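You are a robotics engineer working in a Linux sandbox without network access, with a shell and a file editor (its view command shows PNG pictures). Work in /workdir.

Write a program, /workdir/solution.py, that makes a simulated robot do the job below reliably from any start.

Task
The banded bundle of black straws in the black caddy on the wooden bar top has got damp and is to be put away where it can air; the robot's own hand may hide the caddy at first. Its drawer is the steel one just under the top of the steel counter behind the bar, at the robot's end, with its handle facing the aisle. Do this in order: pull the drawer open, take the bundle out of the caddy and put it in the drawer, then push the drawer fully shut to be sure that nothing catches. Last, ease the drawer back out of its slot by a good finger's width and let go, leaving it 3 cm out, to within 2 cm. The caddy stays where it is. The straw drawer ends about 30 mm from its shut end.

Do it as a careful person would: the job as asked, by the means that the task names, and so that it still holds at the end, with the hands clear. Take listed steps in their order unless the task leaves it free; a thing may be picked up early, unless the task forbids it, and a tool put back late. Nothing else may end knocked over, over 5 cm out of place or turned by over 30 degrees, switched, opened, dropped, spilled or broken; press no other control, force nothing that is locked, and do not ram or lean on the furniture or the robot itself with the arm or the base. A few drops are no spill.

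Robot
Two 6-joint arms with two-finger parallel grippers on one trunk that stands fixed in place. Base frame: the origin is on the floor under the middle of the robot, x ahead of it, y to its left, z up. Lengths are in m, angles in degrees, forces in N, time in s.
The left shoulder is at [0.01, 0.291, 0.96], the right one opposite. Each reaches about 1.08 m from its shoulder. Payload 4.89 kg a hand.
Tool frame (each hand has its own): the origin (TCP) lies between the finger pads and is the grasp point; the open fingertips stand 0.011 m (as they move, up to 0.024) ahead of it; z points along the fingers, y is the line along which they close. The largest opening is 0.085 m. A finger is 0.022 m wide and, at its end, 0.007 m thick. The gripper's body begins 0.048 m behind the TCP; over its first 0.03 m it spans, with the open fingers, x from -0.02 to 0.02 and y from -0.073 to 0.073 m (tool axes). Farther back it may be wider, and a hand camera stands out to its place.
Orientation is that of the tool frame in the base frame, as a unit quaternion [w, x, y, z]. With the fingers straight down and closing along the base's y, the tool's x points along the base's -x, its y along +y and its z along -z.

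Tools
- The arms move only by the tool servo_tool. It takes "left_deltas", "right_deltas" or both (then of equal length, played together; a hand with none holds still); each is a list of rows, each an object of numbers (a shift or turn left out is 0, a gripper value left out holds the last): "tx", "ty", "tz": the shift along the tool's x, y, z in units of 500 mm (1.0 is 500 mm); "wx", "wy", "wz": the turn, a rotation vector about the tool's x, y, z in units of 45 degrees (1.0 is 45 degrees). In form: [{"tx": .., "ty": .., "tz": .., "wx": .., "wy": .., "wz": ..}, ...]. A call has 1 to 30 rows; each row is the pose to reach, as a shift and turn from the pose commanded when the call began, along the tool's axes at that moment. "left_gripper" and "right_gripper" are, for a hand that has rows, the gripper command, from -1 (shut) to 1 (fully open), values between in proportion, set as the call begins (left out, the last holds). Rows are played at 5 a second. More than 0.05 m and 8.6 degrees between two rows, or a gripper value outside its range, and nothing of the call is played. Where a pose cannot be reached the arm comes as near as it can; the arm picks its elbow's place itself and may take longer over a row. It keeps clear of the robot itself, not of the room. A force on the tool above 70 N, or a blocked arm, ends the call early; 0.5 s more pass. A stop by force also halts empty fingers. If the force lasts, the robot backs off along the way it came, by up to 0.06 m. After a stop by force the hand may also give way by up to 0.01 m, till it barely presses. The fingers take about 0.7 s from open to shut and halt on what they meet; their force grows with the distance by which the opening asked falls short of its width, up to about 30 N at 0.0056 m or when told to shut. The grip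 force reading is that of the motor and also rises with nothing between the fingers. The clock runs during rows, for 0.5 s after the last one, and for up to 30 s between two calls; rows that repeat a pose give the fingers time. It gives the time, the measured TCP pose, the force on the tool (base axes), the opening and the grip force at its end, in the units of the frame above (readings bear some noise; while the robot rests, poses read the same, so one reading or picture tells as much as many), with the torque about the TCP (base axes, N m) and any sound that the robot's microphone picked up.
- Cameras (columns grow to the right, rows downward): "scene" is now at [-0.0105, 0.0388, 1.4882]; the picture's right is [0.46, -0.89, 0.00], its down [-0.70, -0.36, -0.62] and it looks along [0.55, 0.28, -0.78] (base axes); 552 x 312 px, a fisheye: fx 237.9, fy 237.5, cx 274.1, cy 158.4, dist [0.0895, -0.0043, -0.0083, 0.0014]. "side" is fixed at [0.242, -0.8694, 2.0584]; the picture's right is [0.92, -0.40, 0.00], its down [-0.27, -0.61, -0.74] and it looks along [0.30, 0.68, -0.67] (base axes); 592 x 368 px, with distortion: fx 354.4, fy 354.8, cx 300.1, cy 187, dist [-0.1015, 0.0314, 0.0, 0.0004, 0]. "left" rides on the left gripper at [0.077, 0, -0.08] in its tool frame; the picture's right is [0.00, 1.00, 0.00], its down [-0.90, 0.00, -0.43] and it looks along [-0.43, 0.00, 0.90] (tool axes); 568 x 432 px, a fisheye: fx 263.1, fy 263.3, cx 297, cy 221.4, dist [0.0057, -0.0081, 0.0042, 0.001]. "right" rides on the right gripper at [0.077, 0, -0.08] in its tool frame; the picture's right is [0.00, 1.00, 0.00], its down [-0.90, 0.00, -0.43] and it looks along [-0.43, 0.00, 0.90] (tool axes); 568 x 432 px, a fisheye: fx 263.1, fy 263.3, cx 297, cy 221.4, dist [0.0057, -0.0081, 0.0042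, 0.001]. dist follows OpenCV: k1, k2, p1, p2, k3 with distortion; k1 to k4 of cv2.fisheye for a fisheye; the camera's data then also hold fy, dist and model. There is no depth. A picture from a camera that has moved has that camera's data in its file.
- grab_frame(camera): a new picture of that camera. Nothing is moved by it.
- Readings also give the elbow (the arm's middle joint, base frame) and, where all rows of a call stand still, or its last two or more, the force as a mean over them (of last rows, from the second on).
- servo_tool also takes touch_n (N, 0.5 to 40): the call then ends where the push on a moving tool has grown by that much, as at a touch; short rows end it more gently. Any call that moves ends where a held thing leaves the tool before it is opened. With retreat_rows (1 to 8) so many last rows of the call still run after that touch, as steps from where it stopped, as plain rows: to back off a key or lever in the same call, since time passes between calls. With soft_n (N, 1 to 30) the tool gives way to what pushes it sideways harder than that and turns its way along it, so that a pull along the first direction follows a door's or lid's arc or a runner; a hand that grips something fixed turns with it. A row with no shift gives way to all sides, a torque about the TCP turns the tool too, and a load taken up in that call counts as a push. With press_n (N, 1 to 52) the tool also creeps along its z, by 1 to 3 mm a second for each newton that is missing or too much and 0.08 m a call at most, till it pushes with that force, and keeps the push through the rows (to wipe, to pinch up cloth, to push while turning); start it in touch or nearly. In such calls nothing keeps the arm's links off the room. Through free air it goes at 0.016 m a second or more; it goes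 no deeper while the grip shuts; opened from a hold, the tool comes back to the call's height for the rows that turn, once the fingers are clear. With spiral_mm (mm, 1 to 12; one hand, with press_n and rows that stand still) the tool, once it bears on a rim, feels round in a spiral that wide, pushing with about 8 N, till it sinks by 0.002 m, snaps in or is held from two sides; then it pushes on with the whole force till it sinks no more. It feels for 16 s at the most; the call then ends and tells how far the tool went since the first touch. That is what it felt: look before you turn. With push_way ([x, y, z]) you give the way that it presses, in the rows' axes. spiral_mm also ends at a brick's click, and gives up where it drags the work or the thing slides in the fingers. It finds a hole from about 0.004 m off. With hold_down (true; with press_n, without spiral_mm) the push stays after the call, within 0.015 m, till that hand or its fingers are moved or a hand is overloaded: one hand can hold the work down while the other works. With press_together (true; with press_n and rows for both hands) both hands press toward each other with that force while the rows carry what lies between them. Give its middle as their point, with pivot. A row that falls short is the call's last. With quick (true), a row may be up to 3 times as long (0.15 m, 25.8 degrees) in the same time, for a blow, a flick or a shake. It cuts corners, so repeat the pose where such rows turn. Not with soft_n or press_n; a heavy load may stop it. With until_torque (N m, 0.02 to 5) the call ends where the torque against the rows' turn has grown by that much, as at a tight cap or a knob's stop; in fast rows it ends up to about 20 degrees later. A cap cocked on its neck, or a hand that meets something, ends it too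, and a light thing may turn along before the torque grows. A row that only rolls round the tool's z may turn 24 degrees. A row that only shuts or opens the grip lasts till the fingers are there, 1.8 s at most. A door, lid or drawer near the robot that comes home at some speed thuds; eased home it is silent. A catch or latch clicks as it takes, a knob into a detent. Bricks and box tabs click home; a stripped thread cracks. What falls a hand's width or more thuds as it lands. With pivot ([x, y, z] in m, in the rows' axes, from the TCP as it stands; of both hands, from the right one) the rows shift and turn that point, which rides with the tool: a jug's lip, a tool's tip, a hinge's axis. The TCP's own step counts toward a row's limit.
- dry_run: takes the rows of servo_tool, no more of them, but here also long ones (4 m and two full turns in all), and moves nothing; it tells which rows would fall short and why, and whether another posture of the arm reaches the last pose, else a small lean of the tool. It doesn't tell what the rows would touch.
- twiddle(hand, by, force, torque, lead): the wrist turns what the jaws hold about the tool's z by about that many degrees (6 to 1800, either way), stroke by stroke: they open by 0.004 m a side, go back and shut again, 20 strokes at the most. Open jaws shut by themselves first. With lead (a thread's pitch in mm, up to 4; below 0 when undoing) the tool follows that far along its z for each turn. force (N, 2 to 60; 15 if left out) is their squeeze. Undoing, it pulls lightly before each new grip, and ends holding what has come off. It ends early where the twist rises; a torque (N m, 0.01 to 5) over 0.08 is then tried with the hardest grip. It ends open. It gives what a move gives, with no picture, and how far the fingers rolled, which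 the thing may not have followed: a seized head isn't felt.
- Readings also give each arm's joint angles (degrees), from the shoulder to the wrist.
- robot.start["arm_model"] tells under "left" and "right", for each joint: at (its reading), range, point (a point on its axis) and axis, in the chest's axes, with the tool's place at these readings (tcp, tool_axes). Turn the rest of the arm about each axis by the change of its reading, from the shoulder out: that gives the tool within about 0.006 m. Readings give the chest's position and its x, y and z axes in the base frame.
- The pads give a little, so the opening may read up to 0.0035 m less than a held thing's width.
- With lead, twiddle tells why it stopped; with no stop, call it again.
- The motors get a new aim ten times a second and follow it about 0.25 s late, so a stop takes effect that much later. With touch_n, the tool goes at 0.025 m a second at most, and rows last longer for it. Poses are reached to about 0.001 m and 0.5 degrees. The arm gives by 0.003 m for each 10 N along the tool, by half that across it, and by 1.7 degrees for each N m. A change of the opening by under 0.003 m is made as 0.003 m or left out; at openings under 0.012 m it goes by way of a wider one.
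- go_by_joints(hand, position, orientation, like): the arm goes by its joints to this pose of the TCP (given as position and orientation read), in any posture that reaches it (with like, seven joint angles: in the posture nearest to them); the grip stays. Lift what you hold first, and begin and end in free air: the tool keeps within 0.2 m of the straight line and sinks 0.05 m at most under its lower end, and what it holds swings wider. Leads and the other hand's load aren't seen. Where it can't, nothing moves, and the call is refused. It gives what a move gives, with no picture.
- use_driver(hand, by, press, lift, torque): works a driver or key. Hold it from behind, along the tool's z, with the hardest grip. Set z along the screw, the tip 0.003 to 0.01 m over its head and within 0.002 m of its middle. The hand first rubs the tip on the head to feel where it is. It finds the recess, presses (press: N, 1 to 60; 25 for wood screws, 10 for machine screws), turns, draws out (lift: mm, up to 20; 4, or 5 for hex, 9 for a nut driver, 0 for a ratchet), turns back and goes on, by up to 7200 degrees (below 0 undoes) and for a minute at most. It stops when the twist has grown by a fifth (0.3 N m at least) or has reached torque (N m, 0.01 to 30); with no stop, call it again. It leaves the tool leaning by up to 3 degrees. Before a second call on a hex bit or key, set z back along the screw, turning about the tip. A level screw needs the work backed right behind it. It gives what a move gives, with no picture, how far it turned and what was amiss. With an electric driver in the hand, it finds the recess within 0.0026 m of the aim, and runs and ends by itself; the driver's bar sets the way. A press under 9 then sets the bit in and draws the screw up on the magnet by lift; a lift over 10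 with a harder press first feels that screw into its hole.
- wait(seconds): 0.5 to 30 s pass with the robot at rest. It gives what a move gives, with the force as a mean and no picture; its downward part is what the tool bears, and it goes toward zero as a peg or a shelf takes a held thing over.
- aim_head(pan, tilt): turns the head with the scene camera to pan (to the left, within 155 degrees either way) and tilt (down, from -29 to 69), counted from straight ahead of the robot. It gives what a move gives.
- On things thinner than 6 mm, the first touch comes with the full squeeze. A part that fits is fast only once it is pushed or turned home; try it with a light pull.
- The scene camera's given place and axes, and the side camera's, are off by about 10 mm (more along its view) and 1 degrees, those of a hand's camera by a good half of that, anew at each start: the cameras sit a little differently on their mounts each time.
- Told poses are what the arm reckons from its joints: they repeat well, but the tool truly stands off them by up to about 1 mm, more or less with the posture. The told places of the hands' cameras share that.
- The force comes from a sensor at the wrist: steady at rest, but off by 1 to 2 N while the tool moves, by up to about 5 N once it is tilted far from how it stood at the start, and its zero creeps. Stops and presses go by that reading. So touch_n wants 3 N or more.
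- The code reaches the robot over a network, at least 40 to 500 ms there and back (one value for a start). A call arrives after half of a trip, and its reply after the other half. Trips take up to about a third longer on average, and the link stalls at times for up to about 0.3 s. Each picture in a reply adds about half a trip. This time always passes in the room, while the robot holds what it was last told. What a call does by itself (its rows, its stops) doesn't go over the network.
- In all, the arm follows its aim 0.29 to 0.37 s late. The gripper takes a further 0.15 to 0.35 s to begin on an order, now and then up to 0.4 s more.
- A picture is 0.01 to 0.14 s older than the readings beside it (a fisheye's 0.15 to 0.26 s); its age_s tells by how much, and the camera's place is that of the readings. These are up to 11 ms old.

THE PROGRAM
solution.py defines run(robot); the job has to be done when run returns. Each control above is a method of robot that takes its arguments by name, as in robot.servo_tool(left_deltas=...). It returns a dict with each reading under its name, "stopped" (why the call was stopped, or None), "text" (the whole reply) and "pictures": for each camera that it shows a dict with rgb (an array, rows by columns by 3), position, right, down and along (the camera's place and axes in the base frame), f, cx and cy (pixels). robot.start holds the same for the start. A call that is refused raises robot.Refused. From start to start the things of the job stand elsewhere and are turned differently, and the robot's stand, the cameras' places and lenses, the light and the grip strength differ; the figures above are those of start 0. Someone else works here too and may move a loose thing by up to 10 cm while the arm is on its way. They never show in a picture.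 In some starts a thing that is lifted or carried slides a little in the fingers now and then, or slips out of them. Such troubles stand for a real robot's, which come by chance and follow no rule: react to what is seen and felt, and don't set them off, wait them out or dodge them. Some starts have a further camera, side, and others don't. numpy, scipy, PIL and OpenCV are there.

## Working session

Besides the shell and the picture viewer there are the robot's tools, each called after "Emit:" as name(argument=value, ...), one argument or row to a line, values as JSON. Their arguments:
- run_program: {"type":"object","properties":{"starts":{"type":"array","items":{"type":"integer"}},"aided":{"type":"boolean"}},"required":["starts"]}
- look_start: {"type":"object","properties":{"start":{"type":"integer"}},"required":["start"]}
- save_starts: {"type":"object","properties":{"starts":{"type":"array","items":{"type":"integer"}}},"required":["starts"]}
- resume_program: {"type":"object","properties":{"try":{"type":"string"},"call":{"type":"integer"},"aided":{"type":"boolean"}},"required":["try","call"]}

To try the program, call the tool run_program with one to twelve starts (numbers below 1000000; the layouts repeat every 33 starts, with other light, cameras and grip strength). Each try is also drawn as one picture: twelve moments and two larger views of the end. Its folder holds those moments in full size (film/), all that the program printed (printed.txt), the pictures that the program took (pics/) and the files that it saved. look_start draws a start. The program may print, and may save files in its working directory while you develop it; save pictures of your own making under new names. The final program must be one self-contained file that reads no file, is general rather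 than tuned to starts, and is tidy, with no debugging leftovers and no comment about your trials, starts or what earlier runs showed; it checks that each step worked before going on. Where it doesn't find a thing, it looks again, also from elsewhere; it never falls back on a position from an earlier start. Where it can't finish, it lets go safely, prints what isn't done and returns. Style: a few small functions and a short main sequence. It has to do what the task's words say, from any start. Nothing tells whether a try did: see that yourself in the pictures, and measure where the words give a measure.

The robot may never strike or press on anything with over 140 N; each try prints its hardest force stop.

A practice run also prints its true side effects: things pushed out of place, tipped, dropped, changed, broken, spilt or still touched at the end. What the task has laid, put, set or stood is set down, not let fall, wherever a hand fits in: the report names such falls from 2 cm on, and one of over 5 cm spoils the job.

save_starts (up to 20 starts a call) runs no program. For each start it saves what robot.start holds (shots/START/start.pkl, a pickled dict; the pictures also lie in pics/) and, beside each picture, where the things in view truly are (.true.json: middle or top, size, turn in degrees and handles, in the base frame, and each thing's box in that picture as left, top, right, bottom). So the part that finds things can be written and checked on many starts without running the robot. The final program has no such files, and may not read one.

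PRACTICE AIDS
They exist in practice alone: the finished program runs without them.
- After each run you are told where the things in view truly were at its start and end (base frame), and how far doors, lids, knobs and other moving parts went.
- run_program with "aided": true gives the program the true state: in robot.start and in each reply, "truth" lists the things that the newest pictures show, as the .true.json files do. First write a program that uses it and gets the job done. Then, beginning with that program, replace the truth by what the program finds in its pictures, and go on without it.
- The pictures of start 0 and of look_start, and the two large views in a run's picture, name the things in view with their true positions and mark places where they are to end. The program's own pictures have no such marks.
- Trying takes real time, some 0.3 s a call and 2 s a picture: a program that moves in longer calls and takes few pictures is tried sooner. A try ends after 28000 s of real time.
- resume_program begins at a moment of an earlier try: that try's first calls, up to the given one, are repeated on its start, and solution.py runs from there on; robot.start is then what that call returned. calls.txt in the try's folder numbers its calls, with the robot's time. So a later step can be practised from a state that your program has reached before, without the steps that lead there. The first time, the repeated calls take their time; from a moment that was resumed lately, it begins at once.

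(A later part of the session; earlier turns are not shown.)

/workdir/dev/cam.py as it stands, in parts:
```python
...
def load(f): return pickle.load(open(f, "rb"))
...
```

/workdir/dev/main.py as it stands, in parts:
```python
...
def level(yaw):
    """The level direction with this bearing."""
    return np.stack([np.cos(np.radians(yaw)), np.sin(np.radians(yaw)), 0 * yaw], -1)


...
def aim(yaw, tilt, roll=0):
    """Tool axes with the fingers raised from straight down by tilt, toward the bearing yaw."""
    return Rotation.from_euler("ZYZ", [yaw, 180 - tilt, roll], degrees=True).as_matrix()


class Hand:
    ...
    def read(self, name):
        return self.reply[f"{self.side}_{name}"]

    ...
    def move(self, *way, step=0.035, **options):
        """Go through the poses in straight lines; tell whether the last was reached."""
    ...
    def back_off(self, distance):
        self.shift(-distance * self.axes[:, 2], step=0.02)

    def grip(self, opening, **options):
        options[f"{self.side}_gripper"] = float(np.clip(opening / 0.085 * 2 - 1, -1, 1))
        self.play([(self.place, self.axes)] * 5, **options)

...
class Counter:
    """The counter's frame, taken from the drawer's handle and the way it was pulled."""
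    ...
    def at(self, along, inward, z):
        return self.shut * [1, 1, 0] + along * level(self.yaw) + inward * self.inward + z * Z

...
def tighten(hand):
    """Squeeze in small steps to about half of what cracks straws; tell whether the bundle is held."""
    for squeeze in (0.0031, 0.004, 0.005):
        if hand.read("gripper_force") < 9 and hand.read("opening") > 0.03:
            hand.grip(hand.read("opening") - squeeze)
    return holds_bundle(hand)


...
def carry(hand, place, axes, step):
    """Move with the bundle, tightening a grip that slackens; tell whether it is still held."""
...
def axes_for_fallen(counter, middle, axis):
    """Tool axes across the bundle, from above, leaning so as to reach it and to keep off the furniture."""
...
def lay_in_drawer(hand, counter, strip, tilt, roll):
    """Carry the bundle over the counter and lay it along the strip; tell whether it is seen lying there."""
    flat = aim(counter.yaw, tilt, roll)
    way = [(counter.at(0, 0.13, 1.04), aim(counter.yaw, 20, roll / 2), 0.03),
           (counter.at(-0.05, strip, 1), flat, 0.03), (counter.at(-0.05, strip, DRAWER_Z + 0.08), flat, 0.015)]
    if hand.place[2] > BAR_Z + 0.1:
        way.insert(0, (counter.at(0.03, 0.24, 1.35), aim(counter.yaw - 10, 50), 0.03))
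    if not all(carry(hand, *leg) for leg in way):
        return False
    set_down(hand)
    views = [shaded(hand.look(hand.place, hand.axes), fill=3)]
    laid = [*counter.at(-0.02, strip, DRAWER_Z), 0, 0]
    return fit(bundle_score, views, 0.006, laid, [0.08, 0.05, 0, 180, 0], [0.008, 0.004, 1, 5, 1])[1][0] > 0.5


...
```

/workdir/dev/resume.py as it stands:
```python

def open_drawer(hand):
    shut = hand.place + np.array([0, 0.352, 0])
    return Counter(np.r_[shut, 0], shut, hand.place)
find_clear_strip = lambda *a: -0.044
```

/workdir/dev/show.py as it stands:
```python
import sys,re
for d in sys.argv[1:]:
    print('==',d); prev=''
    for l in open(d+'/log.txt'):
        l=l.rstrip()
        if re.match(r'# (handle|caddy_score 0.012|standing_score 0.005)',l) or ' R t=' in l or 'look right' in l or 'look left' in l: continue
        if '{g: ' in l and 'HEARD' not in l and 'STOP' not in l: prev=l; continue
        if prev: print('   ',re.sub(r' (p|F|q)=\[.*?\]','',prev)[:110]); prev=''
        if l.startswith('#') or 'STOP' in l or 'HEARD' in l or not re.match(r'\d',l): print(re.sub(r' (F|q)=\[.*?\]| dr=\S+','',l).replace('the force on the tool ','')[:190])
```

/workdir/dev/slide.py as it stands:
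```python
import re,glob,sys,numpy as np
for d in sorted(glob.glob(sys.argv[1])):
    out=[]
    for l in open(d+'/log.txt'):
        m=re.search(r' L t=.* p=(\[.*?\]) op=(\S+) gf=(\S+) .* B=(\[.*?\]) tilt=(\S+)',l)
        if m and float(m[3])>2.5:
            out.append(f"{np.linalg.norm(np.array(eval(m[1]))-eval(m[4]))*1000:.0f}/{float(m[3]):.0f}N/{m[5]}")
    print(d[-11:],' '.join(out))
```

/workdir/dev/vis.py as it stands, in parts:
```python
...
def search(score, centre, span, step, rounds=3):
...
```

Emit:
resume_program(
  try="013_start2",
  call=48,
  aided=true,
)

```text
start 2: the program ran to its end; ended at 275 s after 73 calls; force stops 0; side effects: none; picture: runs/023_start2/film.png
truly, at the start (base frame, m): straw drawer middle [0.62, 0.082, 0.755], slid to 0.0 (shut 0.0, open 0.36); banded straw bundle middle [1.0, 0.478, 1.209], turned -179.0 degrees
truly, at the end (base frame, m): straw drawer middle [0.62, 0.051, 0.755], slid to 0.0316 (shut 0.0, open 0.36); banded straw bundle middle [0.574, 0.159, 0.738], turned -90.0 degrees; tea light middle [0.651, -0.001, 0.727], turned -178.0 degrees; tea light middle [0.71, -0.003, 0.727], turned -180.0 degrees; tea light middle [0.59, -0.003, 0.727], turned -176.0 degrees; tea light middle [0.77, -0.001, 0.727], turned -176.0 degrees; tea light middle [0.53, -0.001, 0.727], turned 172.0 degrees; tea light middle [0.471, -0.001, 0.727], turned 179.0 degrees; bar towel middle [0.604, 0.12, 0.881], its own corners [[0.661, 0.221, 0.881], [0.658, 0.22, 0.883], [0.657, 0.021, 0.883], [0.659, 0.02, 0.881]], 55% lying open; tea light middle [0.65, 0.088, 0.727], turned -178.0 degrees; tea light middle [0.71, 0.087, 0.727], turned -173.0 degrees; tea light middle [0.59, 0.088, 0.727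], turned -177.0 degrees; tea light middle [0.77, 0.088, 0.727], turned 179.0 degrees; tea light middle [0.531, 0.089, 0.727], turned -177.0 degrees; tea light middle [0.47, 0.088, 0.727], turned -180.0 degrees; glasswasher program dial middle [1.0, -0.103, 0.647], turned to 0.0 degrees (shut 0.0, open 240.0)
truly, parts that move: straw drawer slides from 0 (shut) to 360 (open) mm: 0 at the start, 0 to 351.8 on the way, 31.6 at the end; cleaning cupboard door turns from 0 (shut) to 100 (open) degrees: 0 at the start, 0 to 0 on the way, 0 at the end; glasswasher program dial turns from 0 (shut) to 240 (open) degrees: 0 at the start, 0 to 0 on the way, 0 at the end
```

```bash
cd /workdir/dev && python3 show.py ../runs/023_start2 | cut -c1-200; cat > place.py <<'E'

_stow = stow_bundle
def stow_bundle(hand, counter):
    along, inward, yaw = PLACE
    tighten(hand)
    carry(hand, counter.at(0.03, 0.24, 1.35), aim(-10, 50), 0.03)
    carry(hand, counter.at(0, 0.13, 1.08), aim(0, 20, 45), 0.03)
    m = counter.at(along, inward, 0.898); axis = level(np.array(float(yaw)))
    axes = axes_for_fallen(counter, m, axis)
    hand.move((m - 0.15 * axes[:, 2], axes), (m - 0.05 * axes[:, 2], axes))
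    hand.grip(0.06); hand.back_off(0.15)
    _stow(hand, counter)
E
(cat main.py wrap.py resume.py place.py; echo "PLACE = (0.0, 0.365, 0)") > ../solution.py
```

```text
== ../runs/023_start2
    2 L t=107 5 {g: 0.085} op=0.0852 gf=0.0 B=[0.972, 0.113, 0.898] tilt=89 yaw=165.0 dr=0.3518
# caddy_score 0.005 [ 0.9971  0.4925  1.1575 -3.75  ] [0.71] 0.0s
# standing_score 0.004 [0.9271 0.5015 1.257  0.1    0.15  ] [0.25 0.24 0.24] 0.1s
    12 L t=130 5 {g: 0.085} op=0.0852 gf=0.0 B=[0.972, 0.113, 0.898] tilt=89 yaw=165.0 dr=0.3515
# bundle_score 0.011 [   0.9471    0.1105    0.88   -100.        0.    ] [0.93] 1.3s
# bundle_score 0.006 [   0.9606    0.118     0.88   -104.5       0.    ] [0.8  0.82] 0.2s
    18 L t=142 5 {g: 0.06} op=0.0605 gf=0.1 B=[0.972, 0.113, 0.898] tilt=89 yaw=165.0 dr=0.3514
20 L t=153 22 {touch_n: 4} p=[0.9517, 0.1175, 0.9144] op=0.0605 gf=0.2 B=[0.972, 0.113, 0.898] tilt=89 yaw=165.0 STOP in row 18 (left hand): changed by as much as was asked; the
    22 L t=156 5 {g: 0.045} op=0.046 gf=1.9 B=[0.97, 0.113, 0.898] tilt=89 yaw=165.0 dr=0.3514
23 L t=158 7 {touch_n: 4} p=[0.9538, 0.117, 0.9149] op=0.0456 gf=1.4 B=[0.969, 0.113, 0.898] tilt=89 yaw=165.0 STOP in row 4 (left hand): changed by as much as was asked; the c
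    41 L t=194 5 {g: 0.0332} op=0.0372 gf=9.8 B=[0.961, 0.115, 0.898] tilt=89 yaw=165.0 dr=0.3514
46 L t=211 27 {touch_n: 4} p=[0.5674, -0.1632, 0.7603] op=0.0364 gf=7.5 B=[0.574, -0.163, 0.739] tilt=89 yaw=-90.0 STOP in row 16 (left hand): changed by as much as was asked; the
    47 L t=213 5 {g: 0.056} op=0.0564 gf=0.1 B=[0.574, -0.161, 0.738] tilt=89 yaw=-90.0 dr=0.3514
# bundle_score 0.006 [ 0.5731 -0.1665  0.72    0.      0.    ] [0.95] 0.2s
```

Emit:
resume_program(
  try="017_start50",
  call=46,
  aided=true,
)

```text
start 50: the program ran to its end; ended at 232 s after 63 calls; force stops 0; side effects: none; picture: runs/024_start50/film.png
truly, at the start (base frame, m): straw drawer middle [0.57, 0.133, 0.755], slid to 0.0 (shut 0.0, open 0.36); banded straw bundle middle [0.838, 0.697, 1.209], turned -179.0 degrees
truly, at the end (base frame, m): straw drawer middle [0.57, 0.104, 0.755], slid to 0.0289 (shut 0.0, open 0.36); banded straw bundle middle [0.528, 0.217, 0.738], turned -89.0 degrees; tea light middle [0.601, 0.052, 0.727], turned -178.0 degrees; tea light middle [0.66, 0.05, 0.727], turned -180.0 degrees; tea light middle [0.54, 0.05, 0.727], turned -176.0 degrees; tea light middle [0.72, 0.052, 0.727], turned -176.0 degrees; tea light middle [0.48, 0.052, 0.727], turned 173.0 degrees; bar towel middle [0.554, 0.17, 0.881], its own corners [[0.611, 0.271, 0.881], [0.608, 0.271, 0.883], [0.607, 0.071, 0.883], [0.609, 0.071, 0.881]], 55% lying open; tea light middle [0.421, 0.051, 0.727], turned 179.0 degrees; tea light middle [0.6, 0.141, 0.727], turned -178.0 degrees; tea light middle [0.66, 0.14, 0.727], turned -173.0 degrees; tea light middle [0.54, 0.141, 0.727], turned -177.0 degrees; tea light middle [0.72, 0.141, 0.727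], turned 179.0 degrees; tea light middle [0.48, 0.142, 0.727], turned -177.0 degrees; tea light middle [0.42, 0.141, 0.727], turned -180.0 degrees; glasswasher program dial middle [0.95, -0.052, 0.647], turned to 0.0 degrees (shut 0.0, open 240.0)
truly, parts that move: straw drawer slides from 0 (shut) to 360 (open) mm: 0 at the start, 0 to 352.5 on the way, 28.9 at the end; glasswasher program dial turns from 0 (shut) to 240 (open) degrees: 0 at the start, 0 to 0 on the way, 0 at the end; cleaning cupboard door turns from 0 (shut) to 100 (open) degrees: 0 at the start, 0 to 0 on the way, 0 at the end
```

```bash
cd /workdir/dev && grep " L t=" ../runs/017_start50/log.txt | grep "gf=[3-9]\.\|gf=1[0-9]" | cut -c1-100 | head -3; python3 show.py ../runs/024_start50 | cut -c1-200; python3 slide.py '../runs/024*'
```

```text
45 L t=84 5 {g: 0.0343} p=[0.8381, 0.6966, 1.2579] op=0.0373 gf=9.8 F=[0.2, 2.8, 5.1] q=[-34.2, 24.8
46 L t=87 11  p=[0.8359, 0.7088, 1.4077] op=0.0373 gf=9.0 F=[0.4, 3.1, 1.9] q=[-35.4, 22.3, 0.0, 64.
47 L t=92 20  p=[0.6117, 0.1776, 1.3486] op=0.0373 gf=9.2 F=[1.2, 2.2, 0.9] q=[11.3, -6.8, 0.0, 90.2
== ../runs/024_start50
    4 L t=100 5 {g: 0.06} op=0.0601 gf=0.0 B=[0.548, 0.333, 0.898] tilt=89 yaw=82.0 dr=0.3525
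    7 L t=107 5 {g: 0.085} op=0.0848 gf=0.1 B=[0.548, 0.333, 0.898] tilt=89 yaw=82.0 dr=0.3525
# caddy_score 0.005 [0.8552 0.7167 1.1575 3.75  ] [0.61] 0.0s
# standing_score 0.004 [ 0.9047  0.7707  1.257   0.     -0.0125] [0.22 0.37 0.01] 0.1s
    17 L t=127 5 {g: 0.085} op=0.0848 gf=0.1 B=[0.548, 0.333, 0.898] tilt=89 yaw=82.0 dr=0.3525
# bundle_score 0.011 [  0.5414   0.3267   0.88   170.       0.    ] [0.77] 1.5s
# bundle_score 0.006 [  0.5519   0.3282   0.88   176.       0.    ] [0.75 0.72] 0.2s
    23 L t=136 5 {g: 0.06} op=0.0601 gf=0.2 B=[0.548, 0.333, 0.898] tilt=89 yaw=82.0 dr=0.3524
25 L t=147 22 {touch_n: 4} p=[0.5516, 0.3159, 0.916] op=0.0601 gf=0.0 B=[0.548, 0.333, 0.898] tilt=89 yaw=82.0 STOP in row 18 (left hand): changed by as much as was asked; the
    27 L t=150 5 {g: 0.045} op=0.0449 gf=0.1 B=[0.548, 0.333, 0.898] tilt=89 yaw=82.0 dr=0.3524
28 L t=151 7 {touch_n: 4} p=[0.5518, 0.3182, 0.9138] op=0.0449 gf=0.0 B=[0.548, 0.333, 0.898] tilt=89 yaw=82.0 STOP in row 3 (left hand): changed by as much as was asked; the c
    43 L t=180 5 {g: 0.0332} op=0.0363 gf=9.4 B=[0.547, 0.331, 0.898] tilt=89 yaw=83.0 dr=0.3525
48 L t=194 27 {touch_n: 4} p=[0.5314, -0.1072, 0.7609] op=0.0356 gf=7.6 B=[0.528, -0.107, 0.74] tilt=89 yaw=-89.0 STOP in row 16 (left hand): changed by as much as was asked; the
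    49 L t=196 5 {g: 0.056} op=0.0561 gf=0.0 B=[0.528, -0.107, 0.738] tilt=89 yaw=-89.0 dr=0.3525
# bundle_score 0.006 [   0.5214   -0.1103    0.72   -181.25      0.    ] [0.92] 0.2s
024_start50 49/9N/25 49/9N/62 49/9N/77 23/3N/89 23/9N/89 24/10N/89 24/9N/66 24/10N/84 24/9N/84 21/8N/89
```

```bash
cd /workdir/dev && sed -i 's/DRAWER_Z + 0.08), flat/DRAWER_Z + 0.07), flat/' main.py && python3 - <<'E'
import pickle,glob,collections
c=collections.Counter()
for f in glob.glob('../runs/0*/v002_right.pkl')+glob.glob('../runs/0*/v0[12]?_left.pkl'):
    p=pickle.load(open(f,'rb'))['pic']; c[(p.get('model'),len(p['dist']),p['rgb'].shape,round(p['f'],-1))]+=1
print(c)
E
cat main.py wrap.py > ../solution.py
```

```text
Counter({('fisheye', 4, (432, 568, 3), 260.0): 268})
```

Emit:
run_program(
  starts=[41,47,51,52,66,67,68,69,70,71,72,73],
  aided=true,
)

```text
start 41: the program ran to its end; ended at 178 s after 72 calls; force stops 0; side effects: none; picture: runs/025_start41/film.png
truly, at the start (base frame, m): straw drawer middle [0.57, 0.132, 0.755], slid to 0.0 (shut 0.0, open 0.36); banded straw bundle middle [0.839, 0.725, 1.209], turned -179.0 degrees
truly, at the end (base frame, m): straw drawer middle [0.57, 0.104, 0.755], slid to 0.0281 (shut 0.0, open 0.36); banded straw bundle middle [0.571, 0.216, 0.738], turned -89.0 degrees; tea light middle [0.601, 0.052, 0.727], turned -178.0 degrees; tea light middle [0.66, 0.051, 0.727], turned -180.0 degrees; tea light middle [0.54, 0.051, 0.727], turned -176.0 degrees; tea light middle [0.72, 0.052, 0.727], turned -176.0 degrees; tea light middle [0.481, 0.052, 0.727], turned 172.0 degrees; bar towel middle [0.554, 0.17, 0.881], its own corners [[0.611, 0.271, 0.881], [0.608, 0.27, 0.883], [0.607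, 0.071, 0.883], [0.609, 0.07, 0.881]], 55% lying open; tea light middle [0.421, 0.052, 0.727], turned 179.0 degrees; tea light middle [0.6, 0.141, 0.727], turned -178.0 degrees; tea light middle [0.66, 0.141, 0.727], turned -173.0 degrees; tea light middle [0.54, 0.141, 0.727], turned -177.0 degrees; tea light middle [0.72, 0.142, 0.727], turned 179.0 degrees; tea light middle [0.481, 0.142, 0.727], turned -177.0 degrees; tea light middle [0.42, 0.142, 0.727], turned -180.0 degrees; glasswasher program dial middle [0.95, -0.053, 0.647], turned to 0.0 degrees (shut 0.0, open 240.0)
truly, parts that move: straw drawer slides from 0 (shut) to 360 (open) mm: 0 at the start, 0 to 352.8 on the way, 28.1 at the end; glasswasher program dial turns from 0 (shut) to 240 (open) degrees: 0 at the start, 0 to 0 on the way, 0 at the end; glasswasher power button slides from 0 (shut) to 2 (open) mm: -0 at the start, -0 to -0 on the way, -0 at the end; cleaning cupboard door turns from 0 (shut) to 100 (open) degrees: 0 at the start, 0 to 0 on the way, 0 at the end

start 47: the program ran to its end; ended at 147 s after 68 calls; force stops 0; side effects: none; picture: runs/025_start47/film.png
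truly, at the start (base frame, m): straw drawer middle [0.52, 0.183, 0.755], slid to 0.0 (shut 0.0, open 0.36); banded straw bundle middle [0.964, 0.579, 1.209], turned -179.0 degrees
truly, at the end (base frame, m): straw drawer middle [0.52, 0.155, 0.755], slid to 0.0281 (shut 0.0, open 0.36); banded straw bundle middle [0.524, 0.265, 0.738], turned -88.0 degrees; tea light middle [0.551, 0.102, 0.727], turned -178.0 degrees; tea light middle [0.61, 0.101, 0.727], turned -180.0 degrees; tea light middle [0.49, 0.101, 0.727], turned -176.0 degrees; tea light middle [0.67, 0.102, 0.727], turned -176.0 degrees; tea light middle [0.43, 0.102, 0.727], turned 173.0 degrees; bar towel middle [0.504, 0.22, 0.881], its own corners [[0.561, 0.321, 0.881], [0.558, 0.321, 0.883], [0.557, 0.121, 0.883], [0.559, 0.121, 0.881]], 55% lying open; tea light middle [0.371, 0.102, 0.727], turned 179.0 degrees; tea light middle [0.55, 0.191, 0.727], turned -178.0 degrees; tea light middle [0.61, 0.191, 0.727], turned -173.0 degrees; tea light middle [0.49, 0.191, 0.727], turned -177.0 degrees; tea light middle [0.67, 0.192, 0.727], turned 179.0 degrees; tea light middle [0.43, 0.192, 0.727], turned -177.0 degrees; tea light middle [0.37, 0.192, 0.727], turned -180.0 degrees; glasswasher program dial middle [0.9, -0.002, 0.647], turned to 0.0 degrees (shut 0.0, open 240.0)
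truly, parts that move: straw drawer slides from 0 (shut) to 360 (open) mm: 0 at the start, 0 to 353.3 on the way, 28.1 at the end; glasswasher program dial turns from 0 (shut) to 240 (open) degrees: 0 at the start, 0 to 0 on the way, 0 at the end; glasswasher power button slides from 0 (shut) to 2 (open) mm: -0 at the start, -0 to -0 on the way, -0 at the end; cleaning cupboard door turns from 0 (shut) to 100 (open) degrees: 0 at the start, 0 to 0 on the way, 0 at the end

start 51: the program ran to its end; ended at 141 s after 65 calls; force stops 0; side effects: none; picture: runs/025_start51/film.png
truly, at the start (base frame, m): straw drawer middle [0.72, 0.082, 0.755], slid to 0.0 (shut 0.0, open 0.36); banded straw bundle middle [0.884, 0.478, 1.209], turned -179.0 degrees
truly, at the end (base frame, m): straw drawer middle [0.72, 0.055, 0.755], slid to 0.0276 (shut 0.0, open 0.36); banded straw bundle middle [0.715, 0.169, 0.738], turned 88.0 degrees; tea light middle [0.751, 0.003, 0.727], turned -178.0 degrees; tea light middle [0.81, 0.001, 0.727], turned -180.0 degrees; tea light middle [0.69, 0.001, 0.727], turned -176.0 degrees; tea light middle [0.87, 0.003, 0.727], turned -176.0 degrees; tea light middle [0.63, 0.003, 0.727], turned 172.0 degrees; bar towel middle [0.704, 0.12, 0.881], its own corners [[0.761, 0.221, 0.881], [0.758, 0.22, 0.883], [0.757, 0.021, 0.883], [0.759, 0.02, 0.881]], 55% lying open; tea light middle [0.571, 0.002, 0.727], turned 179.0 degrees; tea light middle [0.75, 0.092, 0.727], turned -178.0 degrees; tea light middle [0.81, 0.091, 0.727], turned -173.0 degrees; tea light middle [0.69, 0.092, 0.727], turned -177.0 degrees; tea light middle [0.87, 0.092, 0.727], turned 179.0 degrees; tea light middle [0.631, 0.093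, 0.727], turned -177.0 degrees; tea light middle [0.57, 0.092, 0.727], turned -180.0 degrees; glasswasher program dial middle [1.1, -0.103, 0.647], turned to 0.0 degrees (shut 0.0, open 240.0)
truly, parts that move: straw drawer slides from 0 (shut) to 360 (open) mm: 0 at the start, 0 to 353.3 on the way, 27.6 at the end; glasswasher program dial turns from 0 (shut) to 240 (open) degrees: 0 at the start, 0 to 0 on the way, 0 at the end; glasswasher power button slides from 0 (shut) to 2 (open) mm: -0 at the start, -0 to -0 on the way, -0 at the end; cleaning cupboard door turns from 0 (shut) to 100 (open) degrees: 0 at the start, 0 to 0 on the way, 0 at the end

start 52: the program ran to its end; ended at 159 s after 64 calls; force stops 0; side effects: none; picture: runs/025_start52/film.png
truly, at the start (base frame, m): straw drawer middle [0.67, 0.032, 0.755], slid to 0.0 (shut 0.0, open 0.36); banded straw bundle middle [0.815, 0.428, 1.209], turned -179.0 degrees
truly, at the end (base frame, m): straw drawer middle [0.67, 0.004, 0.755], slid to 0.0284 (shut 0.0, open 0.36); banded straw bundle middle [0.671, 0.118, 0.738], turned 89.0 degrees; tea light middle [0.701, -0.048, 0.727], turned -178.0 degrees; tea light middle [0.76, -0.049, 0.727], turned -180.0 degrees; tea light middle [0.64, -0.049, 0.727], turned -176.0 degrees; tea light middle [0.82, -0.048, 0.727], turned -176.0 degrees; tea light middle [0.58, -0.048, 0.727], turned 172.0 degrees; bar towel middle [0.654, 0.07, 0.881], its own corners [[0.711, 0.171, 0.881], [0.708, 0.17, 0.883], [0.707, -0.029, 0.883], [0.709, -0.03, 0.881]], 55% lying open; tea light middle [0.521, -0.048, 0.727], turned 179.0 degrees; tea light middle [0.7, 0.041, 0.727], turned -178.0 degrees; tea light middle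 [0.76, 0.041, 0.727], turned -173.0 degrees; tea light middle [0.64, 0.041, 0.727], turned -177.0 degrees; tea light middle [0.82, 0.041, 0.727], turned 179.0 degrees; tea light middle [0.58, 0.042, 0.727], turned -177.0 degrees; tea light middle [0.52, 0.042, 0.727], turned -180.0 degrees; glasswasher program dial middle [1.05, -0.153, 0.647], turned to 0.0 degrees (shut 0.0, open 240.0)
truly, parts that move: straw drawer slides from 0 (shut) to 360 (open) mm: 0 at the start, 0 to 352.2 on the way, 28.4 at the end; glasswasher program dial turns from 0 (shut) to 240 (open) degrees: 0 at the start, 0 to 0 on the way, 0 at the end; glasswasher power button slides from 0 (shut) to 2 (open) mm: -0 at the start, -0 to -0 on the way, -0 at the end; cleaning cupboard door turns from 0 (shut) to 100 (open) degrees: 0 at the start, 0 to 0 on the way, 0 at the end

start 66: the program ran to its end; ended at 157 s after 68 calls; force stops 0; side effects: none; picture: runs/025_start66/film.png
truly, at the start (base frame, m): straw drawer middle [0.67, 0.132, 0.755], slid to 0.0 (shut 0.0, open 0.36); banded straw bundle middle [1.001, 0.528, 1.209], turned -179.0 degrees
truly, at the end (base frame, m): straw drawer middle [0.67, 0.104, 0.755], slid to 0.0284 (shut 0.0, open 0.36); banded straw bundle middle [0.662, 0.21, 0.738], turned -88.0 degrees; tea light middle [0.701, 0.052, 0.727], turned -178.0 degrees; tea light middle [0.64, 0.05, 0.727], turned -176.0 degrees; tea light middle [0.76, 0.05, 0.727], turned -180.0 degrees; tea light middle [0.581, 0.052, 0.727], turned 172.0 degrees; tea light middle [0.82, 0.052, 0.727], turned -176.0 degrees; tea light middle [0.521, 0.052, 0.727], turned 179.0 degrees; bar towel middle [0.654, 0.17, 0.881], its own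 corners [[0.711, 0.271, 0.881], [0.708, 0.27, 0.883], [0.707, 0.071, 0.883], [0.709, 0.07, 0.881]], 55% lying open; tea light middle [0.7, 0.141, 0.727], turned -178.0 degrees; tea light middle [0.64, 0.141, 0.727], turned -177.0 degrees; tea light middle [0.76, 0.141, 0.727], turned -173.0 degrees; glasswasher power button middle [0.95, -0.044, 0.641], slid to -0.0 (shut 0.0, open 0.002); tea light middle [0.581, 0.142, 0.727], turned -177.0 degrees; tea light middle [0.82, 0.141, 0.727], turned 179.0 degrees; tea light middle [0.52, 0.142, 0.727], turned -180.0 degrees
truly, parts that move: straw drawer slides from 0 (shut) to 360 (open) mm: 0 at the start, 0 to 351.9 on the way, 28.4 at the end; glasswasher program dial turns from 0 (shut) to 240 (open) degrees: 0 at the start, 0 to 0 on the way, 0 at the end; glasswasher power button slides from 0 (shut) to 2 (open) mm: -0 at the start, -0 to -0 on the way, -0 at the end; cleaning cupboard door turns from 0 (shut) to 100 (open) degrees: 0 at the start, 0 to 0 on the way, 0 at the end

start 67: the program ran to its end; ended at 144 s after 66 calls; force stops 0; side effects: none; picture: runs/025_start67/film.png
truly, at the start (base frame, m): straw drawer middle [0.57, 0.232, 0.755], slid to 0.0 (shut 0.0, open 0.36); banded straw bundle middle [0.674, 0.628, 1.209], turned -179.0 degrees
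truly, at the end (base frame, m): straw drawer middle [0.57, 0.205, 0.755], slid to 0.0277 (shut 0.0, open 0.36); banded straw bundle middle [0.57, 0.32, 0.738], turned -88.0 degrees; tea light middle [0.601, 0.152, 0.727], turned -178.0 degrees; tea light middle [0.66, 0.151, 0.727], turned -180.0 degrees; tea light middle [0.54, 0.151, 0.727], turned -176.0 degrees; tea light middle [0.72, 0.153, 0.727], turned -176.0 degrees; tea light middle [0.481, 0.152, 0.727], turned 172.0 degrees; bar towel middle [0.554, 0.27, 0.881], its own corners [[0.611, 0.371, 0.881], [0.608, 0.37, 0.883], [0.607, 0.171, 0.883], [0.609, 0.17, 0.881]], 55% lying open; tea light middle [0.421, 0.152, 0.727], turned 179.0 degrees; tea light middle [0.601, 0.241, 0.727], turned -178.0 degrees; tea light middle [0.66, 0.241, 0.727], turned -173.0 degrees; tea light middle [0.54, 0.242, 0.727], turned -177.0 degrees; tea light middle [0.72, 0.242, 0.727], turned 179.0 degrees; tea light middle [0.481, 0.243, 0.727], turned -177.0 degrees; tea light middle [0.42, 0.242, 0.727], turned -180.0 degrees; glasswasher program dial middle [0.95, 0.047, 0.647], turned to 0.0 degrees (shut 0.0, open 240.0)
truly, parts that move: straw drawer slides from 0 (shut) to 360 (open) mm: 0 at the start, 0 to 354 on the way, 27.7 at the end; glasswasher program dial turns from 0 (shut) to 240 (open) degrees: 0 at the start, 0 to 0 on the way, 0 at the end; glasswasher power button slides from 0 (shut) to 2 (open) mm: -0 at the start, -0 to -0 on the way, -0 at the end; cleaning cupboard door turns from 0 (shut) to 100 (open) degrees: 0 at the start, 0 to 0 on the way, 0 at the end

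start 68: the program ran to its end; ended at 142 s after 64 calls; force stops 0; side effects: none; picture: runs/025_start68/film.png
truly, at the start (base frame, m): straw drawer middle [0.62, 0.082, 0.755], slid to 0.0 (shut 0.0, open 0.36); banded straw bundle middle [1.0, 0.478, 1.209], turned -179.0 degrees
truly, at the end (base frame, m): straw drawer middle [0.62, 0.054, 0.755], slid to 0.0284 (shut 0.0, open 0.36); banded straw bundle middle [0.618, 0.17, 0.738], turned 87.0 degrees; tea light middle [0.651, 0.002, 0.727], turned -178.0 degrees; tea light middle [0.71, 0.001, 0.727], turned -180.0 degrees; tea light middle [0.59, 0.001, 0.727], turned -176.0 degrees; tea light middle [0.77, 0.002, 0.727], turned -176.0 degrees; tea light middle [0.53, 0.002, 0.727], turned 172.0 degrees; bar towel middle [0.604, 0.12, 0.881], its own corners [[0.661, 0.221, 0.881], [0.658, 0.22, 0.883], [0.657, 0.021, 0.883], [0.659, 0.02, 0.881]], 55% lying open; tea light middle [0.471, 0.002, 0.727], turned 179.0 degrees; tea light middle [0.65, 0.091, 0.727], turned -178.0 degrees; tea light middle [0.71, 0.091, 0.727], turned -173.0 degrees; tea light middle [0.59, 0.091, 0.727], turned -177.0 degrees; tea light middle [0.77, 0.091, 0.727], turned 179.0 degrees; tea light middle [0.531, 0.092, 0.727], turned -177.0 degrees; tea light middle [0.47, 0.092, 0.727], turned -180.0 degrees; glasswasher program dial middle [1.0, -0.103, 0.647], turned to 0.0 degrees (shut 0.0, open 240.0)
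truly, parts that move: straw drawer slides from 0 (shut) to 360 (open) mm: 0 at the start, 0 to 352.7 on the way, 28.4 at the end; glasswasher program dial turns from 0 (shut) to 240 (open) degrees: 0 at the start, 0 to 0 on the way, 0 at the end; glasswasher power button slides from 0 (shut) to 2 (open) mm: -0 at the start, -0 to -0 on the way, -0 at the end; cleaning cupboard door turns from 0 (shut) to 100 (open) degrees: 0 at the start, 0 to 0 on the way, 0 at the end

start 69: the program ran to its end; ended at 150 s after 66 calls; force stops 0; side effects: none; picture: runs/025_start69/film.png
truly, at the start (base frame, m): straw drawer middle [0.52, 0.182, 0.755], slid to 0.0 (shut 0.0, open 0.36); banded straw bundle middle [0.647, 0.578, 1.209], turned -179.0 degrees
truly, at the end (base frame, m): straw drawer middle [0.52, 0.155, 0.755], slid to 0.0275 (shut 0.0, open 0.36); banded straw bundle middle [0.52, 0.26, 0.738], turned -88.0 degrees; tea light middle [0.551, 0.103, 0.727], turned -178.0 degrees; tea light middle [0.61, 0.101, 0.727], turned -180.0 degrees; tea light middle [0.49, 0.101, 0.727], turned -176.0 degrees; tea light middle [0.67, 0.103, 0.727], turned -176.0 degrees; tea light middle [0.431, 0.103, 0.727], turned 172.0 degrees; bar towel middle [0.504, 0.22, 0.881], its own corners [[0.561, 0.321, 0.881], [0.558, 0.32, 0.883], [0.557, 0.121, 0.883], [0.559, 0.12, 0.881]], 55% lying open; tea light middle [0.55, 0.192, 0.727], turned -178.0 degrees; tea light middle [0.61, 0.191, 0.727], turned -173.0 degrees; tea light middle [0.49, 0.192, 0.727], turned -177.0 degrees; tea light middle [0.67, 0.192, 0.727], turned 179.0 degrees; tea light middle [0.431, 0.193, 0.727], turned -177.0 degrees; tea light middle [0.37, 0.192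, 0.727], turned -180.0 degrees; glasswasher program dial middle [0.9, -0.003, 0.647], turned to 0.0 degrees (shut 0.0, open 240.0)
truly, parts that move: straw drawer slides from 0 (shut) to 360 (open) mm: 0 at the start, 0 to 353.6 on the way, 27.5 at the end; glasswasher program dial turns from 0 (shut) to 240 (open) degrees: 0 at the start, 0 to 0 on the way, 0 at the end; glasswasher power button slides from 0 (shut) to 2 (open) mm: -0 at the start, -0 to -0 on the way, -0 at the end; cleaning cupboard door turns from 0 (shut) to 100 (open) degrees: 0 at the start, 0 to 0 on the way, 0 at the end

start 70: the program ran to its end; ended at 153 s after 71 calls; force stops 0; side effects: none; picture: runs/025_start70/film.png
truly, at the start (base frame, m): straw drawer middle [0.57, 0.332, 0.755], slid to 0.0 (shut 0.0, open 0.36); banded straw bundle middle [0.839, 0.895, 1.209], turned -179.0 degrees
truly, at the end (base frame, m): straw drawer middle [0.57, 0.305, 0.755], slid to 0.0275 (shut 0.0, open 0.36); banded straw bundle middle [0.567, 0.419, 0.738], turned -89.0 degrees; tea light middle [0.601, 0.253, 0.727], turned -178.0 degrees; tea light middle [0.66, 0.251, 0.727], turned -180.0 degrees; tea light middle [0.54, 0.251, 0.727], turned -176.0 degrees; tea light middle [0.72, 0.253, 0.727], turned -176.0 degrees; tea light middle [0.481, 0.253, 0.727], turned 172.0 degrees; bar towel middle [0.554, 0.37, 0.881], its own corners [[0.611, 0.471, 0.881], [0.608, 0.47, 0.883], [0.607, 0.271, 0.883], [0.609, 0.27, 0.881]], 55% lying open; tea light middle [0.421, 0.253, 0.727], turned 179.0 degrees; tea light middle [0.601, 0.342, 0.727], turned -178.0 degrees; tea light middle [0.66, 0.341, 0.727], turned -173.0 degrees; tea light middle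 [0.54, 0.342, 0.727], turned -177.0 degrees; glasswasher power button middle [0.85, 0.156, 0.641], slid to -0.0 (shut 0.0, open 0.002); tea light middle [0.72, 0.342, 0.727], turned 179.0 degrees; tea light middle [0.481, 0.343, 0.727], turned -177.0 degrees; tea light middle [0.42, 0.342, 0.727], turned -180.0 degrees
truly, parts that move: straw drawer slides from 0 (shut) to 360 (open) mm: 0 at the start, 0 to 354.1 on the way, 27.5 at the end; glasswasher program dial turns from 0 (shut) to 240 (open) degrees: 0 at the start, 0 to 0 on the way, 0 at the end; glasswasher power button slides from 0 (shut) to 2 (open) mm: -0 at the start, -0 to -0 on the way, -0 at the end; cleaning cupboard door turns from 0 (shut) to 100 (open) degrees: 0 at the start, 0 to 0 on the way, 0 at the end

start 71: the program ran to its end; ended at 151 s after 62 calls; force stops 0; side effects: none; picture: runs/025_start71/film.png
truly, at the start (base frame, m): straw drawer middle [0.67, 0.032, 0.755], slid to 0.0 (shut 0.0, open 0.36); banded straw bundle middle [0.894, 0.428, 1.209], turned -179.0 degrees
truly, at the end (base frame, m): straw drawer middle [0.67, 0.004, 0.755], slid to 0.028 (shut 0.0, open 0.36); banded straw bundle middle [0.671, 0.115, 0.738], turned 87.0 degrees; tea light middle [0.701, -0.048, 0.727], turned -178.0 degrees; tea light middle [0.76, -0.049, 0.727], turned -180.0 degrees; tea light middle [0.64, -0.049, 0.727], turned -176.0 degrees; tea light middle [0.82, -0.048, 0.727], turned -176.0 degrees; tea light middle [0.58, -0.048, 0.727], turned 172.0 degrees; bar towel middle [0.654, 0.07, 0.881], its own corners [[0.711, 0.171, 0.881], [0.708, 0.17, 0.883], [0.707, -0.029, 0.883], [0.709, -0.03, 0.881]], 55% lying open; tea light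 middle [0.521, -0.048, 0.727], turned 179.0 degrees; tea light middle [0.7, 0.041, 0.727], turned -178.0 degrees; tea light middle [0.76, 0.041, 0.727], turned -173.0 degrees; tea light middle [0.64, 0.041, 0.727], turned -177.0 degrees; tea light middle [0.82, 0.042, 0.727], turned 179.0 degrees; tea light middle [0.58, 0.042, 0.727], turned -177.0 degrees; tea light middle [0.52, 0.042, 0.727], turned -180.0 degrees; glasswasher program dial middle [1.05, -0.153, 0.647], turned to 0.0 degrees (shut 0.0, open 240.0)
truly, parts that move: straw drawer slides from 0 (shut) to 360 (open) mm: 0 at the start, 0 to 352.2 on the way, 28 at the end; glasswasher program dial turns from 0 (shut) to 240 (open) degrees: 0 at the start, 0 to 0 on the way, 0 at the end; glasswasher power button slides from 0 (shut) to 2 (open) mm: -0 at the start, -0 to -0 on the way, -0 at the end; cleaning cupboard door turns from 0 (shut) to 100 (open) degrees: 0 at the start, 0 to 0 on the way, 0 at the end

start 72: the program ran to its end; ended at 151 s after 70 calls; force stops 0; side effects: none; picture: runs/025_start72/film.png
truly, at the start (base frame, m): straw drawer middle [0.57, 0.232, 0.755], slid to 0.0 (shut 0.0, open 0.36); banded straw bundle middle [0.839, 0.816, 1.209], turned -179.0 degrees
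truly, at the end (base frame, m): straw drawer middle [0.57, 0.205, 0.755], slid to 0.0277 (shut 0.0, open 0.36); banded straw bundle middle [0.576, 0.312, 0.738], turned -89.0 degrees; tea light middle [0.601, 0.152, 0.727], turned -178.0 degrees; tea light middle [0.66, 0.151, 0.727], turned -180.0 degrees; tea light middle [0.54, 0.151, 0.727], turned -176.0 degrees; tea light middle [0.72, 0.153, 0.727], turned -176.0 degrees; tea light middle [0.481, 0.152, 0.727], turned 172.0 degrees; bar towel middle [0.554, 0.27, 0.881], its own corners [[0.611, 0.371, 0.881], [0.608, 0.37, 0.883], [0.607, 0.171, 0.883], [0.609, 0.17, 0.881]], 55% lying open; tea light middle [0.421, 0.152, 0.727], turned 179.0 degrees; tea light middle [0.601, 0.241, 0.727], turned -178.0 degrees; tea light middle [0.66, 0.241, 0.727], turned -173.0 degrees; tea light middle [0.54, 0.242, 0.727], turned -177.0 degrees; tea light middle [0.72, 0.242, 0.727], turned 179.0 degrees; tea light middle [0.481, 0.243, 0.727], turned -177.0 degrees; tea light middle [0.42, 0.242, 0.727], turned -180.0 degrees; glasswasher program dial middle [0.95, 0.047, 0.647], turned to 0.0 degrees (shut 0.0, open 240.0)
truly, parts that move: straw drawer slides from 0 (shut) to 360 (open) mm: 0 at the start, 0 to 353.1 on the way, 27.7 at the end; glasswasher program dial turns from 0 (shut) to 240 (open) degrees: 0 at the start, 0 to 0 on the way, 0 at the end; glasswasher power button slides from 0 (shut) to 2 (open) mm: -0 at the start, -0 to -0 on the way, -0 at the end; cleaning cupboard door turns from 0 (shut) to 100 (open) degrees: 0 at the start, 0 to 0 on the way, 0 at the end

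start 73: the program ran to its end; ended at 161 s after 70 calls; force stops 0; side effects: none; picture: runs/025_start73/film.png
truly, at the start (base frame, m): straw drawer middle [0.57, 0.232, 0.755], slid to 0.0 (shut 0.0, open 0.36); banded straw bundle middle [0.735, 0.628, 1.209], turned -179.0 degrees
truly, at the end (base frame, m): straw drawer middle [0.57, 0.205, 0.755], slid to 0.0275 (shut 0.0, open 0.36); banded straw bundle middle [0.574, 0.318, 0.738], turned -88.0 degrees; tea light middle [0.601, 0.153, 0.727], turned -178.0 degrees; tea light middle [0.66, 0.151, 0.727], turned -180.0 degrees; tea light middle [0.54, 0.151, 0.727], turned -176.0 degrees; tea light middle [0.72, 0.153, 0.727], turned -176.0 degrees; tea light middle [0.481, 0.153, 0.727], turned 172.0 degrees; bar towel middle [0.554, 0.27, 0.881], its own corners [[0.611, 0.371, 0.881], [0.608, 0.37, 0.883], [0.607, 0.171, 0.883], [0.609, 0.17, 0.881]], 55% lying open; tea light middle [0.421, 0.153, 0.727], turned 179.0 degrees; tea light middle [0.601, 0.242, 0.727], turned -178.0 degrees; tea light middle [0.66, 0.241, 0.727], turned -173.0 degrees; tea light middle [0.54, 0.242, 0.727], turned -177.0 degrees; glasswasher power button middle [0.85, 0.056, 0.641], slid to -0.0 (shut 0.0, open 0.002); tea light middle [0.72, 0.242, 0.727], turned 179.0 degrees; tea light middle [0.481, 0.243, 0.727], turned -177.0 degrees; tea light middle [0.42, 0.242, 0.727], turned -180.0 degrees
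truly, parts that move: straw drawer slides from 0 (shut) to 360 (open) mm: 0 at the start, 0 to 353.6 on the way, 27.5 at the end; glasswasher program dial turns from 0 (shut) to 240 (open) degrees: 0 at the start, 0 to 0 on the way, 0 at the end; glasswasher power button slides from 0 (shut) to 2 (open) mm: -0 at the start, -0 to -0 on the way, -0 at the end; cleaning cupboard door turns from 0 (shut) to 100 (open) degrees: 0 at the start, 0 to 0 on the way, 0 at the end
```

```bash
cd /workdir/dev && python3 slide.py '../runs/025_*'; cat > marg.py <<'E'
import re,glob,sys
for d in sorted(glob.glob(sys.argv[1])):
    L=open(d+'/log.txt').read().splitlines()
    dr=[float(m[1]) for l in L if (m:=re.search(r' R t=.*dr=([-\d.]+)',l))]
    k=max(i for i,v in enumerate(dr) if v>0.34)
    sc=[re.search(r'# (\w)\w+ \S+ \[.*?\] (\[.*?\])',l) for l in L if re.match(r'# (handle|caddy_score 0.005|standing_score 0.004|bundle)',l)]
    F=[re.search(r'F=(\[.*?\])',l)[1] for l in L if ' R t=' in l and 'touch_n: 20' in l]
    print(d[-7:],'min after',min(dr[k:]),F,' '.join(m[1]+re.sub(' +',' ',m[2]) for m in sc),[l[l.index('HEARD'):] for l in L if 'HEARD' in l])
E
python3 marg.py '../runs/025_*'; python3 marg.py '../runs/017_*' | cut -c1-220
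```

```text
025_start41 49/6N/0 49/6N/0 49/9N/0 49/8N/1 49/7N/1 49/9N/1 49/10N/25 50/10N/72 49/10N/85 49/10N/84 49/10N/88
025_start47 49/7N/0 49/7N/0 49/12N/0 49/11N/1 49/11N/25 50/9N/76 49/8N/89 49/9N/89 49/11N/89 50/12N/90 49/12N/89
025_start51 48/10N/0 48/10N/0 48/9N/24 48/12N/24 48/12N/75 48/12N/89 48/12N/89 48/12N/89
025_start52 50/10N/0 49/11N/0 50/10N/25 49/10N/76 50/11N/90 49/11N/90 50/10N/90
025_start66 49/6N/0 49/6N/0 49/9N/0 49/9N/0 49/9N/25 49/8N/75 49/8N/75 49/9N/75 48/10N/89 49/10N/89 48/10N/89
025_start67 50/10N/0 50/9N/0 49/9N/25 49/9N/76 48/9N/90 47/9N/90 47/9N/89
025_start68 49/6N/2 49/6N/2 49/11N/2 48/11N/2 48/12N/25 46/11N/77 46/12N/90 46/11N/90 46/11N/90
025_start69 49/8N/0 49/8N/0 49/13N/0 50/13N/0 50/13N/25 49/13N/75 49/10N/89 49/10N/90 49/10N/89
025_start70 49/5N/0 49/5N/0 48/8N/0 49/12N/0 49/12N/1 49/12N/26 49/13N/76 49/12N/91 49/12N/91 50/12N/91
025_start71 48/10N/2 48/9N/2 48/10N/26 48/10N/77 48/10N/91 49/10N/91 48/9N/91
025_start72 50/11N/0 50/11N/0 50/11N/25 50/11N/76 50/11N/90 51/11N/90 50/11N/89
025_start73 49/8N/0 49/8N/0 49/10N/0 49/10N/0 50/10N/25 50/10N/76 51/9N/90 51/8N/90 51/10N/90 52/10N/90 51/10N/89
start41 min after -0.0 ['[-4.5, -5.4, 1.4]'] h[0.9 0.94] h[0.94 0.92] c[0.56] s[0.8 0.82 0.85] s[0.68] b[0.94] h[0.95 0.93] []
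start47 min after -0.0 ['[-1.3, -0.3, -0.6]'] h[0.98 0.92] h[0.96 0.99] c[0.75] s[0.69 0.73 0.4 ] s[0.63] b[0.95] h[0.98 0.97] []
start51 min after -0.0 ['[-4.7, -2.3, -0.5]'] h[0.94 0.96] h[0.98 0.99] c[0.74] s[0.41 0.67 0.72] s[0.7] b[0.95] h[0.94 0.99] []
start52 min after -0.0 ['[1.5, -0.3, 0.2]'] h[0.97 0.97] h[0.97 0.96] c[0.72] s[0.55 0.92 0.91] s[0.65] b[0.91] h[0.98 0.96] []
start66 min after -0.0 ['[-1.0, -3.4, 1.6]'] h[0.92 0.97] h[0.97 0.98] c[0.77] s[0.69 0.84 0.69] s[0.7] b[0.96] h[0.97 0.98] []
start67 min after -0.0 ['[0.5, -3.9, -0.9]'] h[0.95 0.89] h[0.96 0.95] c[0.72] s[0.7 0.89 0.9 ] s[0.61] b[0.95] h[0.96 0.94] []
start68 min after -0.0 ['[-2.9, -0.7, 0.6]'] h[0.95 0.97] h[0.94 0.97] c[0.79] s[0.52 0.9 0.91] s[0.66] b[0.9] h[0.92 0.96] []
start69 min after -0.0 ['[-1.7, -4.3, 0.1]'] h[0.97 0.93] h[0.96 0.98] c[0.73] s[0.8 0.3 0.85] s[0.68] b[0.93] h[0.96 0.97] []
start70 min after -0.0 ['[-2.6, -3.8, -1.1]'] h[0.98 0.96] h[0.94 0.99] c[0.64] s[0.8 0.64 0.88] s[0.74] b[0.97] h[0.95 0.99] []
start71 min after -0.0 ['[0.8, -1.3, 1.4]'] h[0.96 0.95] h[0.94 0.98] c[0.73] s[0.37 0.71 0.84] s[0.67] b[0.93] h[0.94 0.97] []
start72 min after -0.0 ['[-3.0, -2.6, 3.2]'] h[0.88 0.88] h[0.91 0.98] c[0.64] s[0.8 0.66 0.69] s[0.71] b[0.95] h[0.94 0.97] []
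start73 min after -0.0 ['[-4.1, -6.0, -3.4]'] h[0.96 0.96] h[0.95 0.96] c[0.72] s[0.75 0.65 0.94] s[0.69] b[0.95] h[0.95 0.97] []
start37 min after -0.0 ['[-5.8, -6.0, 2.4]'] h[0.97 0.92] h[0.94 0.99] c[0.64] s[0.61 0.78 0.69] s[0.62] b[0.96] h[0.95 0.99] []
start39 min after -0.0 ['[-0.4, 0.0, -2.3]'] h[0.98 0.97] h[0.97 0.97] c[0.59] s[0.79 0.78 0.83] s[0.7] b[0.95] h[0.97 0.97] []
start40 min after -0.0 ['[-3.5, -2.3, -1.0]'] h[0.97 0.96] h[0.93 0.98] c[0.74] s[0.76 0.72 0.88] s[0.69] b[0.95] h[0.94 0.96] []
start41 min after 0.3522 [] h[0.9 0.94] h[0.94 0.93] c[0.56] s[0.83 0.84 0.82] s[0.68] c[0.6] s[0.11 0.34 0.15] b[0.71] b[0.76 0.69] c[0.6] s[ 0.27 -0.04 0.14] b[0.74] b[0.73 0.67] c[0.59] s[ 0.31 0.25 -0.14] b[0.78] b[0
start43 min after -0.0 ['[-0.1, -0.3, -0.1]'] h[0.98 0.98] h[0.94 0.99] c[0.79] s[0.44 0.62 0.63] s[0.71] b[0.97] h[0.96 0.99] []
start44 min after -0.0 ['[0.1, -0.7, -4.2]'] h[0.96 0.97] h[0.97 0.98] c[0.74] s[0.69 0.88 0.82] s[0.73] b[0.96] h[0.97 0.97] []
start45 min after -0.0 ['[0.8, -0.5, -0.4]'] h[0.94 0.96] h[0.97 0.96] c[0.79] s[0.73 0.84 0.82] s[0.73] b[0.92] h[0.95 0.96] []
start46 min after 0.0 ['[9.1, -0.8, -2.5]'] h[0.91 0.96] h[0.96 0.96] c[0.72] s[0.48 0.86 0.94] s[0.71] b[0.96] h[0.95 0.97] []
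start47 min after -0.0 ['[-3.9, -1.2, -0.4]'] h[0.96 0.95] h[0.97 0.99] c[0.76] s[0.66 0.79 0.41] s[0.64] b[0.94] h[0.97 0.98] []
start48 min after -0.0 ['[-4.2, -1.7, -2.5]'] h[0.98 0.99] h[0.95 0.98] c[0.7] s[0.67 0.78 0.85] s[0.72] b[0.95] h[0.97 0.97] []
start49 min after -0.0 ['[-3.2, -3.5, 5.9]'] h[0.94 0.96] h[0.94 0.99] c[0.74] s[0.56 0.62 0.78] s[0.73] b[0.97] h[0.95 0.99] []
start50 min after 0.0 ['[2.5, -0.5, -0.8]'] h[0.97 0.94] h[0.95 0.96] c[0.59] s[0.73 0.8 0.91] s[0.75] b[0.94] h[0.96 0.95] []
```

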